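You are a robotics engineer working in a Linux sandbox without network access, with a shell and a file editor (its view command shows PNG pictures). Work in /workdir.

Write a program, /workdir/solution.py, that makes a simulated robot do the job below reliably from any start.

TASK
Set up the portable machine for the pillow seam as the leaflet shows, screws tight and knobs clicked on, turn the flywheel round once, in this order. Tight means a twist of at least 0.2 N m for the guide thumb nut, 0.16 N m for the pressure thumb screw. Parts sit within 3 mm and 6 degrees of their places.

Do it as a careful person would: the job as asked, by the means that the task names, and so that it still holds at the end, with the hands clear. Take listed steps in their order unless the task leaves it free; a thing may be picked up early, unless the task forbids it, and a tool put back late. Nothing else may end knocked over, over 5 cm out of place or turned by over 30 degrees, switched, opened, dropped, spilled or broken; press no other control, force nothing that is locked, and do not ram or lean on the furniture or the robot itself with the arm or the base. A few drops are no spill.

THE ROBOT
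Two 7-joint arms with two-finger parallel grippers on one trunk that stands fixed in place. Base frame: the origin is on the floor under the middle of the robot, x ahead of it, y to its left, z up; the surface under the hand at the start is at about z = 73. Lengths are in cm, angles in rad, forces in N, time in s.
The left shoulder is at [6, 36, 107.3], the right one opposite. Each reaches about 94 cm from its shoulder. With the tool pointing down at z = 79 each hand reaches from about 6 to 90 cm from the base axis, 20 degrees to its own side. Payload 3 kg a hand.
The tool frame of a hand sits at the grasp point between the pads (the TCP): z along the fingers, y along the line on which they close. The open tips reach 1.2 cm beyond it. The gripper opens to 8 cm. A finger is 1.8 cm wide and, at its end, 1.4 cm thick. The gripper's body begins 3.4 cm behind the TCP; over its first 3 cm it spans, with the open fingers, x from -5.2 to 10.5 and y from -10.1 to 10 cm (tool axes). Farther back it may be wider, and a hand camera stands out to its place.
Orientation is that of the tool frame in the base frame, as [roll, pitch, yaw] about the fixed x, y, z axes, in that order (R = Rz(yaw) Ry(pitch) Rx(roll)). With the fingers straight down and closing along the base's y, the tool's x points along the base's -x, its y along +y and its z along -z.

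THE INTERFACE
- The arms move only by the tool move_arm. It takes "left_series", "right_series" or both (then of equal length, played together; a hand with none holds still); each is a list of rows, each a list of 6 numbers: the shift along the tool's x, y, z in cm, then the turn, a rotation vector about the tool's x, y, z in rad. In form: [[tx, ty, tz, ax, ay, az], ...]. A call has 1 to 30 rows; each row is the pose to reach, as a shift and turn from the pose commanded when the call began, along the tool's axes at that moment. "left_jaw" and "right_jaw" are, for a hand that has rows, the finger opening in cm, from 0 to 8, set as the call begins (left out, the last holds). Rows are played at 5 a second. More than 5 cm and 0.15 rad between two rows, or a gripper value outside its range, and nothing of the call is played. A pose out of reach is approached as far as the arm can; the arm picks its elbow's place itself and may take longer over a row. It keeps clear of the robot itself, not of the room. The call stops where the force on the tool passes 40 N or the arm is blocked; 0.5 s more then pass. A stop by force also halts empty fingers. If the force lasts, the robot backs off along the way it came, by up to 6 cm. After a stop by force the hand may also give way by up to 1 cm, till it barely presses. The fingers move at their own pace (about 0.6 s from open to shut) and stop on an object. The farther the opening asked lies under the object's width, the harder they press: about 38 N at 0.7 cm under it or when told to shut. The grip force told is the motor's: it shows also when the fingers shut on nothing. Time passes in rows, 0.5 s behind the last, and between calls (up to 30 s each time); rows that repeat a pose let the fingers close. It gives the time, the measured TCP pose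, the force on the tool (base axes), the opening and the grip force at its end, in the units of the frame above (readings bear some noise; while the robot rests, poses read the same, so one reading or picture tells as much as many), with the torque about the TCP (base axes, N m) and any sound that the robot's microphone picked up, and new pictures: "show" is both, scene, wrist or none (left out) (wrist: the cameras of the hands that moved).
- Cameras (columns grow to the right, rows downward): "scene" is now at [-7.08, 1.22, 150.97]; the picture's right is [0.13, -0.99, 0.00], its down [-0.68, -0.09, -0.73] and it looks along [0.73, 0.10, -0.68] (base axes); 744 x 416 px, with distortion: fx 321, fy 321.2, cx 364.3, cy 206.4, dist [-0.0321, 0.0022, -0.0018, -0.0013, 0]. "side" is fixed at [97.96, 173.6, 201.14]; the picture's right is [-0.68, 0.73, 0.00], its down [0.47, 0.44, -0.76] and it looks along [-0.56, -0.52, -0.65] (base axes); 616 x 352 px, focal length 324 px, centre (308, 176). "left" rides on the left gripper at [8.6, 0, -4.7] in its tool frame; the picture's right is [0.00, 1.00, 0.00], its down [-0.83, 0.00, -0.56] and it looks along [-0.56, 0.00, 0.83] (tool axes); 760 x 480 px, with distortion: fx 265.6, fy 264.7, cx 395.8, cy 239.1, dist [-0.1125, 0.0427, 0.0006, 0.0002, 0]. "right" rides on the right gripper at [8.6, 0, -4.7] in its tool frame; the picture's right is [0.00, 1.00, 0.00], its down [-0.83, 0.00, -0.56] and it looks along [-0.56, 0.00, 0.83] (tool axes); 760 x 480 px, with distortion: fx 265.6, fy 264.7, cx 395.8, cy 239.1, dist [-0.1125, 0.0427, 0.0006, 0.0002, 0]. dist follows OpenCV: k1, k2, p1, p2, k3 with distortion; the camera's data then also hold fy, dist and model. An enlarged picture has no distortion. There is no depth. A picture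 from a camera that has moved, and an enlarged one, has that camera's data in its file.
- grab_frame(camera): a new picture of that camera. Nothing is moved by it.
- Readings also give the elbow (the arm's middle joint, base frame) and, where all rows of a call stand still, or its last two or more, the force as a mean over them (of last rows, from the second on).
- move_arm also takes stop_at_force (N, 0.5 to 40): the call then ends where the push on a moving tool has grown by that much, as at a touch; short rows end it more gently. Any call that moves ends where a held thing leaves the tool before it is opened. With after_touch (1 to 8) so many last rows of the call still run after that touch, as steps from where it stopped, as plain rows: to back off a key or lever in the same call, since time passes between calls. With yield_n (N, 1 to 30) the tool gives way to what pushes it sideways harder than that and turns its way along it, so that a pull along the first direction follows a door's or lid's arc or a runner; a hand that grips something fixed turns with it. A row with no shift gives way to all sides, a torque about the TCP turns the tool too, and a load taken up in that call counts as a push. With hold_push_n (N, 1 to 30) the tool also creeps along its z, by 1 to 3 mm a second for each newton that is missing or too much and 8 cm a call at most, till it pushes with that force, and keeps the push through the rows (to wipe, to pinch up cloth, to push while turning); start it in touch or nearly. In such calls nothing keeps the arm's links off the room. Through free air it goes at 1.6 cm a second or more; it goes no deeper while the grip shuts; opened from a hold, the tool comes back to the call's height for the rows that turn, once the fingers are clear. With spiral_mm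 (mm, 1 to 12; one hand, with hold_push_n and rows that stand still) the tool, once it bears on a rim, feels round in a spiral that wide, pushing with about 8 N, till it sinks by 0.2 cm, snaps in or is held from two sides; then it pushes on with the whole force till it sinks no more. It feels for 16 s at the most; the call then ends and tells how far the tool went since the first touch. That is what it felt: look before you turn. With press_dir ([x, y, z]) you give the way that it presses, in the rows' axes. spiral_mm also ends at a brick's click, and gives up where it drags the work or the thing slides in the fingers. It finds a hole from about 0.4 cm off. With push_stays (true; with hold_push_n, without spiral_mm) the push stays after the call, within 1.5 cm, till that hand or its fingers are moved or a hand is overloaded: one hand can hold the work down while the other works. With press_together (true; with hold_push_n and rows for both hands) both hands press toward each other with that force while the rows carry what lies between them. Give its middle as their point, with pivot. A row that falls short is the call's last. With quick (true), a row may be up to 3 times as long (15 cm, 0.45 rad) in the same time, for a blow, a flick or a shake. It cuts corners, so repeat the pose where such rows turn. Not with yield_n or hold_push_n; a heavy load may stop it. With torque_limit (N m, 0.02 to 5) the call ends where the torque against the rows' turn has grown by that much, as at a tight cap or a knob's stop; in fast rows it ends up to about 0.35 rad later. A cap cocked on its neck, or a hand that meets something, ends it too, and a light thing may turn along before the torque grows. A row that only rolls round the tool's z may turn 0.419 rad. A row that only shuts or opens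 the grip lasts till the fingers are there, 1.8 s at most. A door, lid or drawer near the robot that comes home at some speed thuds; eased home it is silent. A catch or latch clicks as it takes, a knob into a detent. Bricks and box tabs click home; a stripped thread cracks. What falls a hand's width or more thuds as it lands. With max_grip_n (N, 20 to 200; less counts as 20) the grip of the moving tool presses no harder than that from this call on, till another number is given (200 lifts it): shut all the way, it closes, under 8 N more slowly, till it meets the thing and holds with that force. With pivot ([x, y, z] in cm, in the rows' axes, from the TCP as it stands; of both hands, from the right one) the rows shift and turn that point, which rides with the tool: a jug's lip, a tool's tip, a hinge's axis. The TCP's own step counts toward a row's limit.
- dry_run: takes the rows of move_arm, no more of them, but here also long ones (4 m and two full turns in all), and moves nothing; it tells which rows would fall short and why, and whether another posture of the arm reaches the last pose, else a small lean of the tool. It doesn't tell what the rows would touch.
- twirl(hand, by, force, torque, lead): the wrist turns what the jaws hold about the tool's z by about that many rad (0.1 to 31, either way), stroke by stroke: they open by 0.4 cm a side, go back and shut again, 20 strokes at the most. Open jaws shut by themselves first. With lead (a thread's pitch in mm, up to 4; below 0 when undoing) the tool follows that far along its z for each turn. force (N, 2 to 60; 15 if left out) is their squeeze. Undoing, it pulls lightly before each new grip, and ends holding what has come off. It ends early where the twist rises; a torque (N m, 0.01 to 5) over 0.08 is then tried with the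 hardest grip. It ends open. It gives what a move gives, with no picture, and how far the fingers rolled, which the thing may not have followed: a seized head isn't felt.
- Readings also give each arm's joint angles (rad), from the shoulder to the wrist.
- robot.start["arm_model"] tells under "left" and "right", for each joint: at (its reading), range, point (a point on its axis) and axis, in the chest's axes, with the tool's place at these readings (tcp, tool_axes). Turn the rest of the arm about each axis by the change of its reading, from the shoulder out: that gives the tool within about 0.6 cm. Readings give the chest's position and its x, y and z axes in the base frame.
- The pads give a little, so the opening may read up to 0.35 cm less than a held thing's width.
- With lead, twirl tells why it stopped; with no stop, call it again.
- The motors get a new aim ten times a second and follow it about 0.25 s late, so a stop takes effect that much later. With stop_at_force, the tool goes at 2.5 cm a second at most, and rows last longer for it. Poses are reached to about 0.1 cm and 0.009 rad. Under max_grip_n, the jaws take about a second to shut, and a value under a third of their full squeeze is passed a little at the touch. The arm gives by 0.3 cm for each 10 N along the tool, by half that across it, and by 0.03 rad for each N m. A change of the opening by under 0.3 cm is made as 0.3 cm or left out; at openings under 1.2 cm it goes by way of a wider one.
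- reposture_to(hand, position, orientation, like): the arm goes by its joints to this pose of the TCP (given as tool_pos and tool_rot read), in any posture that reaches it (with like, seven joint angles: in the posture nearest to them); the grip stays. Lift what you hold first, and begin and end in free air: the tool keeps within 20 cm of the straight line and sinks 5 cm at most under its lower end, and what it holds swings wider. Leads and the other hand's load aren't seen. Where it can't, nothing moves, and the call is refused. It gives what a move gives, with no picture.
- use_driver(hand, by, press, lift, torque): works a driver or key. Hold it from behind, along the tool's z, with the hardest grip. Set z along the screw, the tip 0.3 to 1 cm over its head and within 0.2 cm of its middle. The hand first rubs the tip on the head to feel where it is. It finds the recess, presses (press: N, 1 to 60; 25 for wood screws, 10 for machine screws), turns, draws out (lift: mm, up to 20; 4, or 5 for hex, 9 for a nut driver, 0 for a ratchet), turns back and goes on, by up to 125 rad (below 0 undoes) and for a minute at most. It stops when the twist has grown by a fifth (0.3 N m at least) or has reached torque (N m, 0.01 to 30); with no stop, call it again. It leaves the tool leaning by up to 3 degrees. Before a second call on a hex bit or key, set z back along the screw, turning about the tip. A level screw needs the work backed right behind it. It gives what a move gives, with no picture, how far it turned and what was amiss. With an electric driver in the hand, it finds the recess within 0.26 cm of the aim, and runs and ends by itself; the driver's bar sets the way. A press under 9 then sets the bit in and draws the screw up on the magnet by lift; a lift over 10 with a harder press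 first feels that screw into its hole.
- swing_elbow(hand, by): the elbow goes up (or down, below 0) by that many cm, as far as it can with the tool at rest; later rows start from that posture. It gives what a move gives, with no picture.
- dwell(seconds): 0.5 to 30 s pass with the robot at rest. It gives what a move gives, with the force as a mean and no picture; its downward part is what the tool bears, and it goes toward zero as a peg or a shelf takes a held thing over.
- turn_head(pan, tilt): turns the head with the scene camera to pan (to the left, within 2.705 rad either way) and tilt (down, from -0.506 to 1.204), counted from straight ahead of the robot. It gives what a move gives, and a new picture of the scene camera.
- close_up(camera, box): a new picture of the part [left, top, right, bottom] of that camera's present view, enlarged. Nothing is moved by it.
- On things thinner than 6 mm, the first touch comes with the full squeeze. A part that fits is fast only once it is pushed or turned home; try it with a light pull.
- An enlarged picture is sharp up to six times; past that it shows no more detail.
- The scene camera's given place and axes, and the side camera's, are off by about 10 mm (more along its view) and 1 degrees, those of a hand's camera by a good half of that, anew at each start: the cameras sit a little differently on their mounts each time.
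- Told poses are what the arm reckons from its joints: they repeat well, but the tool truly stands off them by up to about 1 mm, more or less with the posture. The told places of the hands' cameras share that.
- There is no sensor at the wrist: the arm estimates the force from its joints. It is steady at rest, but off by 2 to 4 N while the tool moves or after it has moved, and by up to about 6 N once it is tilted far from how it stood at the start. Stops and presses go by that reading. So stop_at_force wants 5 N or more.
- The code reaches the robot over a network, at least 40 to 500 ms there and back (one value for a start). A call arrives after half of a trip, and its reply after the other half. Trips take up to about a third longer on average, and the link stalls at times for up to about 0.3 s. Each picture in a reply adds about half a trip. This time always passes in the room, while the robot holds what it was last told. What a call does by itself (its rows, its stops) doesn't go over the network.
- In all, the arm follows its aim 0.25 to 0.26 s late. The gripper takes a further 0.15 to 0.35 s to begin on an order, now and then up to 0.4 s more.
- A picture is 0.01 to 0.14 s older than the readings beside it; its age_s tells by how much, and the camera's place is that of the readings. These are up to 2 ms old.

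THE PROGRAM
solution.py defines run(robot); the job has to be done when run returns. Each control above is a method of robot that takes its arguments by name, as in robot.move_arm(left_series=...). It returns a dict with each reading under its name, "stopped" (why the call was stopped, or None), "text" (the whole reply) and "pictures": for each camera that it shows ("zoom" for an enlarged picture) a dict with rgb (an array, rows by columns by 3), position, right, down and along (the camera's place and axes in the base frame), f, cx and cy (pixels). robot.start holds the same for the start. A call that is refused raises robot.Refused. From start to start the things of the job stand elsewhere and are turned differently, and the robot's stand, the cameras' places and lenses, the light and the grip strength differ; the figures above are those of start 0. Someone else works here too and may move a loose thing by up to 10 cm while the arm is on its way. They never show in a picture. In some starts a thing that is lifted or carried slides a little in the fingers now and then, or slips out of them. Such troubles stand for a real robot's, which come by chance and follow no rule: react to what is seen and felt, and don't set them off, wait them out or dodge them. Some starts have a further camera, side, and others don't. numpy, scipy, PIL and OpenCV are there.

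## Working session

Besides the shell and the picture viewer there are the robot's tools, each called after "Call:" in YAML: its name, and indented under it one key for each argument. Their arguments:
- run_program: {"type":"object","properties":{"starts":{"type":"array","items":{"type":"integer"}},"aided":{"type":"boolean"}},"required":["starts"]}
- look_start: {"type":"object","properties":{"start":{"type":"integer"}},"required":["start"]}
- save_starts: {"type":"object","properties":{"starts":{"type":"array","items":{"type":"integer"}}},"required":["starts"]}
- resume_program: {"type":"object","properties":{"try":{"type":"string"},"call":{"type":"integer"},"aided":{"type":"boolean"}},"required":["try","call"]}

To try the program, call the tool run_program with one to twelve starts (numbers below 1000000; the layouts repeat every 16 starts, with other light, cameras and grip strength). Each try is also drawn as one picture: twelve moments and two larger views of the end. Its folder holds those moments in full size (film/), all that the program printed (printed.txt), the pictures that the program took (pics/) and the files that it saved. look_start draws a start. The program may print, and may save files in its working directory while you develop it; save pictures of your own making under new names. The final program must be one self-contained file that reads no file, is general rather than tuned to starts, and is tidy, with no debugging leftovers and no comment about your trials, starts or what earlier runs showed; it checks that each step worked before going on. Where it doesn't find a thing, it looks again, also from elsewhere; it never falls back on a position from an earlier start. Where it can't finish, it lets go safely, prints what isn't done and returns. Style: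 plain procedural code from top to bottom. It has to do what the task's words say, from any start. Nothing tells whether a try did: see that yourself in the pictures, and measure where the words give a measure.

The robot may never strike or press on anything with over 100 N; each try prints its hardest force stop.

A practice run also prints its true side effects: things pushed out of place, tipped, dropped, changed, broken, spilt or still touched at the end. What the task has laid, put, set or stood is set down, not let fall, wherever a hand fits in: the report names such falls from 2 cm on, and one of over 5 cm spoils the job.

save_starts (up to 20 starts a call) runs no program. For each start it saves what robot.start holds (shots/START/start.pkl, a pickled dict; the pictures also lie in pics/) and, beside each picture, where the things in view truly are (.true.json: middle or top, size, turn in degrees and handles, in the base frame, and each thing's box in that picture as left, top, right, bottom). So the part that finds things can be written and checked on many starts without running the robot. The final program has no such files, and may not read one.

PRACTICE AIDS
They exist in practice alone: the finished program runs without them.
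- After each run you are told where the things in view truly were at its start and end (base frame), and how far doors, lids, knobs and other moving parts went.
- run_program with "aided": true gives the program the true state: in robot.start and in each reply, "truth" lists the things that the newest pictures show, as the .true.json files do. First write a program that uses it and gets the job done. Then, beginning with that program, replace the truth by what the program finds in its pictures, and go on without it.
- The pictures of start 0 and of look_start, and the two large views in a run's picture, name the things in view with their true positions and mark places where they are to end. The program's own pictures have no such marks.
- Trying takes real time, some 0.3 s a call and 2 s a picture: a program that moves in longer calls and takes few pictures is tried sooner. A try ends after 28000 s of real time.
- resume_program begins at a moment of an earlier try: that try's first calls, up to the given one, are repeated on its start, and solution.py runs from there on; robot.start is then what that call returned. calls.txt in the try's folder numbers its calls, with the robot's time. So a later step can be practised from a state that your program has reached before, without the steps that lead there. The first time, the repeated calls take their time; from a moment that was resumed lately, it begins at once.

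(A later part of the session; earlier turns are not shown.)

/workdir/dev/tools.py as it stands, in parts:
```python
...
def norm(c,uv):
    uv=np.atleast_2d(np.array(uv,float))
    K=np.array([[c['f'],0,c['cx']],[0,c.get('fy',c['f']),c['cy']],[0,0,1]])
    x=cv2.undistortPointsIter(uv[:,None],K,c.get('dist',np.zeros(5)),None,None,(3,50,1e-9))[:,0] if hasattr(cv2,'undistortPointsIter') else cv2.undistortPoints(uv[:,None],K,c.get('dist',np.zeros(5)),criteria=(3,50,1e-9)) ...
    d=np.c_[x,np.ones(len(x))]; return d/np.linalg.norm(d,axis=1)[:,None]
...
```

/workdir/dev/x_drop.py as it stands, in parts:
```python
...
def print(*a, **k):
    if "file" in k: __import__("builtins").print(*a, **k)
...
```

```bash
cd /workdir; ls -d runs/058* ; d=$(ls -d runs/058*236* | head -1); echo $d; ls $d $d/film; ls $d/pics | tail -20; cat dev/stat.py; tail -40 $d/printed.txt
```

```text
runs/058_start232
runs/058_start233
runs/058_start234
runs/058_start235
runs/058_start236
runs/058_start237
runs/058_start238
runs/058_start239
runs/058_start240
runs/058_start241
runs/058_start242
runs/058_start243
runs/058_start236
runs/058_start236:
calls.txt
film
film.png
pics
printed.txt
solution.py

runs/058_start236/film:
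00_0s.png
01_47s.png
02_125s.png
03_199s.png
04_309s.png
05_484s.png
06_785s.png
07_968s.png
08_1190s.png
09_1468s.png
10_1828s.png
11_2146s.png
966_zoom.json
966_zoom.png
969_zoom.json
969_zoom.png
971_zoom.json
971_zoom.png
973_zoom.json
973_zoom.png
980_zoom.json
980_zoom.png
984_zoom.json
984_zoom.png
986_zoom.json
986_zoom.png
988_zoom.json
988_zoom.png
990_zoom.json
990_zoom.png
999_zoom.json
999_zoom.png
# errors (mm, hand's horizontal x / y / up) of the load and of the seat at the last look before the first lowering
exec(open('dev/lib.py').read())
vec=lambda s: np.array([float(x) for x in s.split()])
R={}
for run in sorted(glob.glob('runs/%s*'%sys.argv[1])):
    M=pic_of(run)
    for p in open(run+'/log.txt').read().split('===== ')[1:]:
        n=p.split('\n')[0]; L=S=None
        if n not in STEPS: continue
        for l in p.splitlines():
            m=re.match(r'\[(\d+) \d+s\] (in hand|machine 0|pin 0).*ERR \[(.*?)\]',l)
            if m and m[2]=='in hand': L=vec(m[3])
            elif m: S=vec(m[3]); c=int(m[1])
            if 'lowered' in l and S is not None:
                y=np.array(json.load(open(M[c][:-4]+'.json'))['right']); A=np.array([np.cross(y,-UP),y,UP])
                R.setdefault(n,[]).append(np.r_[A@L,A@S,A@(L-S)]*10); break
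for n,v in R.items():
    v=np.array(v); print('%-13s'%n,len(v),' | '.join(' '.join('%4.1f±%.1f'%(a,b) for a,b in zip(v.mean(0)[i:i+3],v.std(0)[i:i+3])) for i in(0,3,6)))
extension: the extension is not where it was
The machine is set up and its flywheel turned round once.
```

View /workdir/runs/058_start236/film.png

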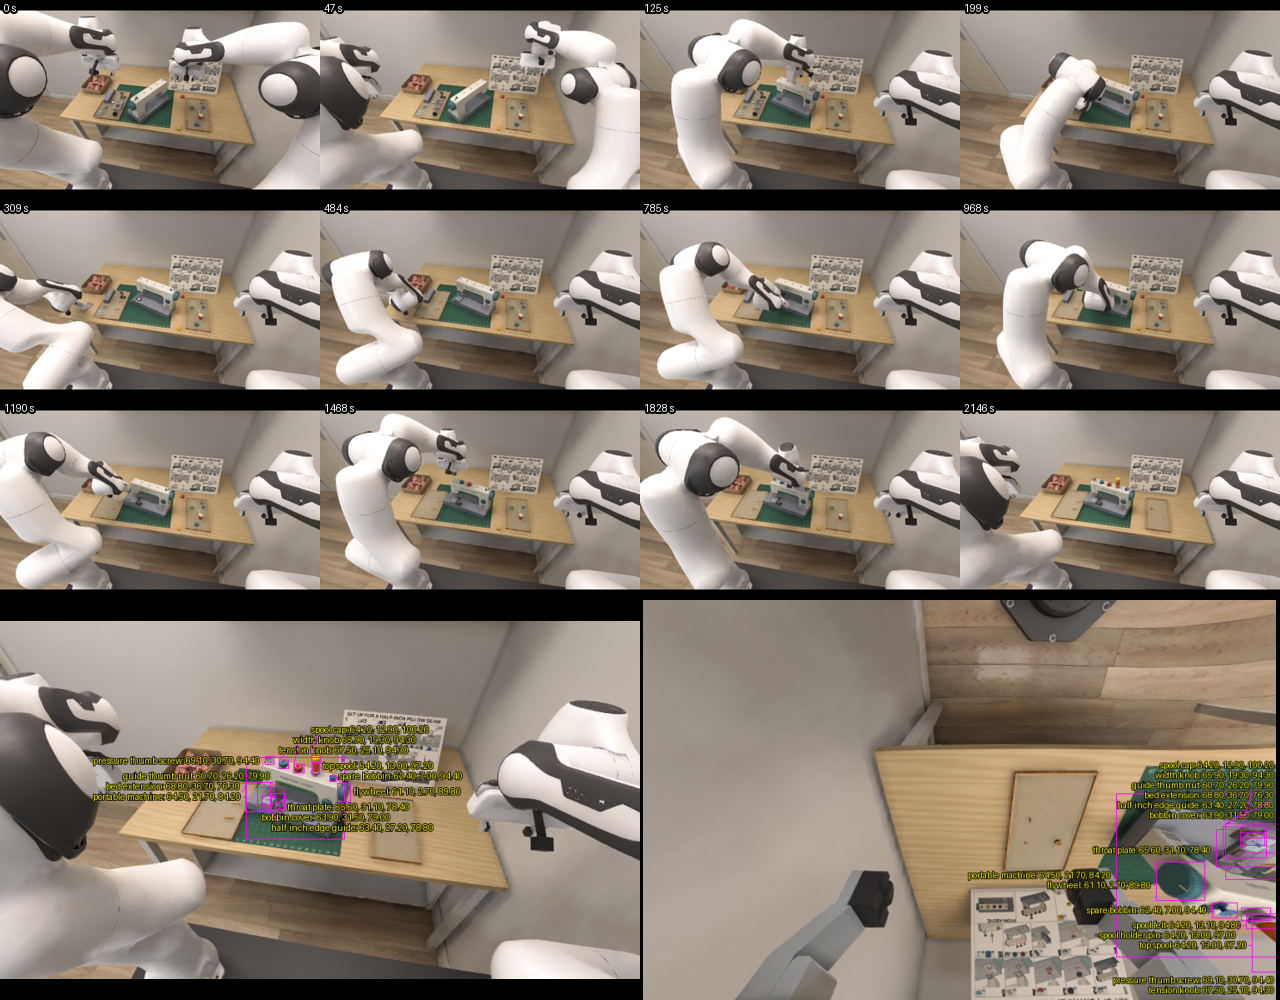

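```bash
cd /workdir; for d in runs/058*; do cmp -s $d/solution.py solution.py && s=same || s=DIFFERS; echo "$d $s | $(tail -1 $d/printed.txt)"; done; grep -n -i "cap" solution.py | head -40
```

```text
runs/058_start232 same | The machine is set up and its flywheel turned round once.
runs/058_start233 same | The machine is set up and its flywheel turned round once.
runs/058_start234 same | The machine is set up and its flywheel turned round once.
runs/058_start235 same | The machine is set up and its flywheel turned round once.
runs/058_start236 same | The machine is set up and its flywheel turned round once.
runs/058_start237 same | The machine is set up and its flywheel turned round once.
runs/058_start238 same | The machine is set up and its flywheel turned round once.
runs/058_start239 same | The machine is set up and its flywheel turned round once.
runs/058_start240 same | The machine is set up and its flywheel turned round once.
runs/058_start241 same | The machine is set up and its flywheel turned round once.
runs/058_start242 same | The machine is set up and its flywheel turned round once.
runs/058_start243 same | The machine is set up and its flywheel turned round once.
283:    "cap": [drum(1.46, (0, 1.3), "yellow", bevel=0.15), drum(0.36, (0, 1.0))],
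338:    "cap": step((*STUB, 26.55), 2.92, (0.2,), (0, 15), rise=1.3, short=0.4, feel=False, push=28),
340:ON_PIN = ("felt", "spool", "cap")
342:SEARCH_ORDER = ("extension", "spool", "cap", "width knob", "tension knob", "felt", "spare bobbin", "case", "cover", "plate",
```

```bash
cd /workdir; sed -n 300,345p solution.py; grep -n "^STUB\|^WHEEL\|^STUD" solution.py
```

```text
    "fabric": (0.25, 0.15, -0.3, 0.3, 0.2, 0.7),
}


def step(seat, width, tips, tilts=(0,), at=(0, 0), rise=1.2, away=(0, 0, 0), sinks=0.0, short=0.22, feel=True,
         push=0, runs=0.0, peek=0.0, facing=90, other=None):
    """How a part is held and fitted.

    seat: its foot on the machine. width: across the grip. tips: heights of the fingertips over its foot, the best
    first. tilts: leans of the hand that fit in at the seat. at: the spot between the fingers. rise: the height over
    the seat at which it clears what it goes on. away: whence it is brought there. sinks: how far it slides home by
    itself once the fingers have met the machine. short: how much higher it may stop and yet have found its seat.
    feel: whether it may be rubbed about to find it. push: the force that clicks it home. runs: how far it runs down
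    its thread. peek: how far the hand draws back to see past it. facing: the hand's yaw on it. other: width, at,
    facing and tip of a further grip.
    """
    overview = 7 if any(away) else 3.5      # from this much higher the seat is looked at
    return SimpleNamespace(**locals())


FRONT = (0, -5, 1)
STEPS = {
    "case": step((*WELL, 3.95), 3.4, (0.8,), (34,), rise=1.7, away=FRONT, sinks=0.55, short=0.5, feel=False),
    "bobbin": step((*WELL, 4.1), 2.04, (0.6,), (34,), rise=1.55, away=FRONT, sinks=0.6, short=0.3),
    "plate": step((-9.34, -1.55, 5.3), 5.6, (-0.03, 0.08), (34, 31), (0, -1.9), 0.78, (-1.2, -6, 0), 0.1, 0.27,
                  other=(1.9, (0, -4.35), 0, 0.08)),
    "cover": step((*WELL, 5.3), 2.14, (0.98,), (34,), rise=0.85, away=FRONT),
    "guide": step((-4.85, -2.64, 5.3), 4.45, (0.15,), (22, 30), (0.92, -2.2), 2.95, FRONT, 0.55,
                  other=(2.72, (1.0, -2.2), 0, 0.15)),
    "nut": step((*STUD, 6.8), 2.56, (0.3,), (28,), rise=1.45, away=FRONT, short=0.5, runs=0.5),
    "extension": step((-15.6, 0, 1.5), 4.26, (3.1,), (20, 28), (0, -2.0), 4.2, (-2, -4, 0), 1.2),
    "width knob": step((*WIDTH, 20.5), 3.16, (0.25,), (0, 15), short=0.55, push=28),
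    "tension knob": step((*TENSION, 20.5), 3.16, (0.25,), (0, 15), short=0.55, push=28),
    "screw": step((*PRESSURE, 21.33), 2.56, (0.35,), rise=0.8, short=0.14, runs=0.78),
    "spare bobbin": step((*WINDER, 20.8), 2.04, (0.1,), (0, 15), rise=2.0),
    "pin": step((*STUB, 20.5), 0.6, (2.9,), (0, 15, 25), short=0.68, push=28, other=(2.36, (0, 0), 90, 0.15)),
    "felt": step((*STUB, 21.65), 3.18, (-0.4, 0.08), (-35, -40), rise=6.2, short=4.5, feel=False, peek=3.3),
    "spool": step((*STUB, 22.03), 2.6, (2.9,), (0, 15), rise=5.8, short=1.0),
    "cap": step((*STUB, 26.55), 2.92, (0.2,), (0, 15), rise=1.3, short=0.4, feel=False, push=28),
}
ON_PIN = ("felt", "spool", "cap")
STANDS = [(x, -4.8, 5.3) for x in (4, 7, 1.5)]    # places on the bed where the pin is stood up; the hand's camera hangs in front
SEARCH_ORDER = ("extension", "spool", "cap", "width knob", "tension knob", "felt", "spare bobbin", "case", "cover", "plate",
                "guide", "bobbin", "pin", "nut", "screw")    # the plainest to see first
REVERSIBLE = ("bobbin", "spare bobbin", "felt", "spool")    # either end may be up
HANDLE = step(None, 6.18, (17.1,), (0, 12, -12), (4.5, 1.9), facing=0)    # the machine is carried by its arm
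```

```bash
cd /workdir; cat > /tmp/fit236.py <<'E'
import sys; sys.path.insert(0,'/workdir'); sys.dont_write_bytecode=True
import numpy as np, solution as S
print({k:getattr(S,k) for k in ('STUB','WIDTH','TENSION','PRESSURE','WINDER','STUD','WELL')})
ref={'width':(S.WIDTH,(65.9,19.3)),'tension':(S.TENSION,(67.5,25.1)),'screw':(S.PRESSURE,(69.1,30.7)),
     'spare':(S.WINDER,(62.4,7.0)),'nut':(S.STUD,(60.7,26.2)),'cover':(S.WELL,(63.9,31.5))}
A=np.array([v[0] for v in ref.values()],float); B=np.array([v[1] for v in ref.values()])
a,b=A-A.mean(0),B-B.mean(0)
t=np.arctan2((a[:,0]*b[:,1]-a[:,1]*b[:,0]).sum(),(a*b).sum()); R=np.array([[np.cos(t),-np.sin(t)],[np.sin(t),np.cos(t)]])
o=B.mean(0)-R@A.mean(0); print('yaw',np.degrees(t),'origin',o)
for k,(s,p) in ref.items(): print(k,np.round(10*np.linalg.norm(o+R@np.array(s)-p),1),'mm')
for k,p in dict(cap=(64.2,12.9),pin=(64.2,13.0),spool=(64.2,13.0),felt=(64.2,13.1)).items(): print('->',k,np.round(10*np.linalg.norm(o+R@np.array(S.STUB)-p),1),'mm')
E
python3 /tmp/fit236.py; md5sum solution.py final_d.py
```

```text
{'STUB': (8.3, 1.9), 'WIDTH': (1.9, 1.9), 'TENSION': (-4.1, 1.9), 'PRESSURE': (-9.9, 1.9), 'WINDER': (14.7, 1.9), 'STUD': (-3.28, -4.84), 'WELL': (-9.35, -3.26)}
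yaw -105.67775955510773 origin [64.54517069 21.66800593]
width 0.5 mm
tension 0.2 mm
screw 0.5 mm
spare 0.0 mm
nut 1.0 mm
cover 0.6 mm
-> cap 2.7 mm
-> pin 1.8 mm
-> spool 1.8 mm
-> felt 0.9 mm
d142674ceee015b700f044b23544b7ff  solution.py
d142674ceee015b700f044b23544b7ff  final_d.py
```

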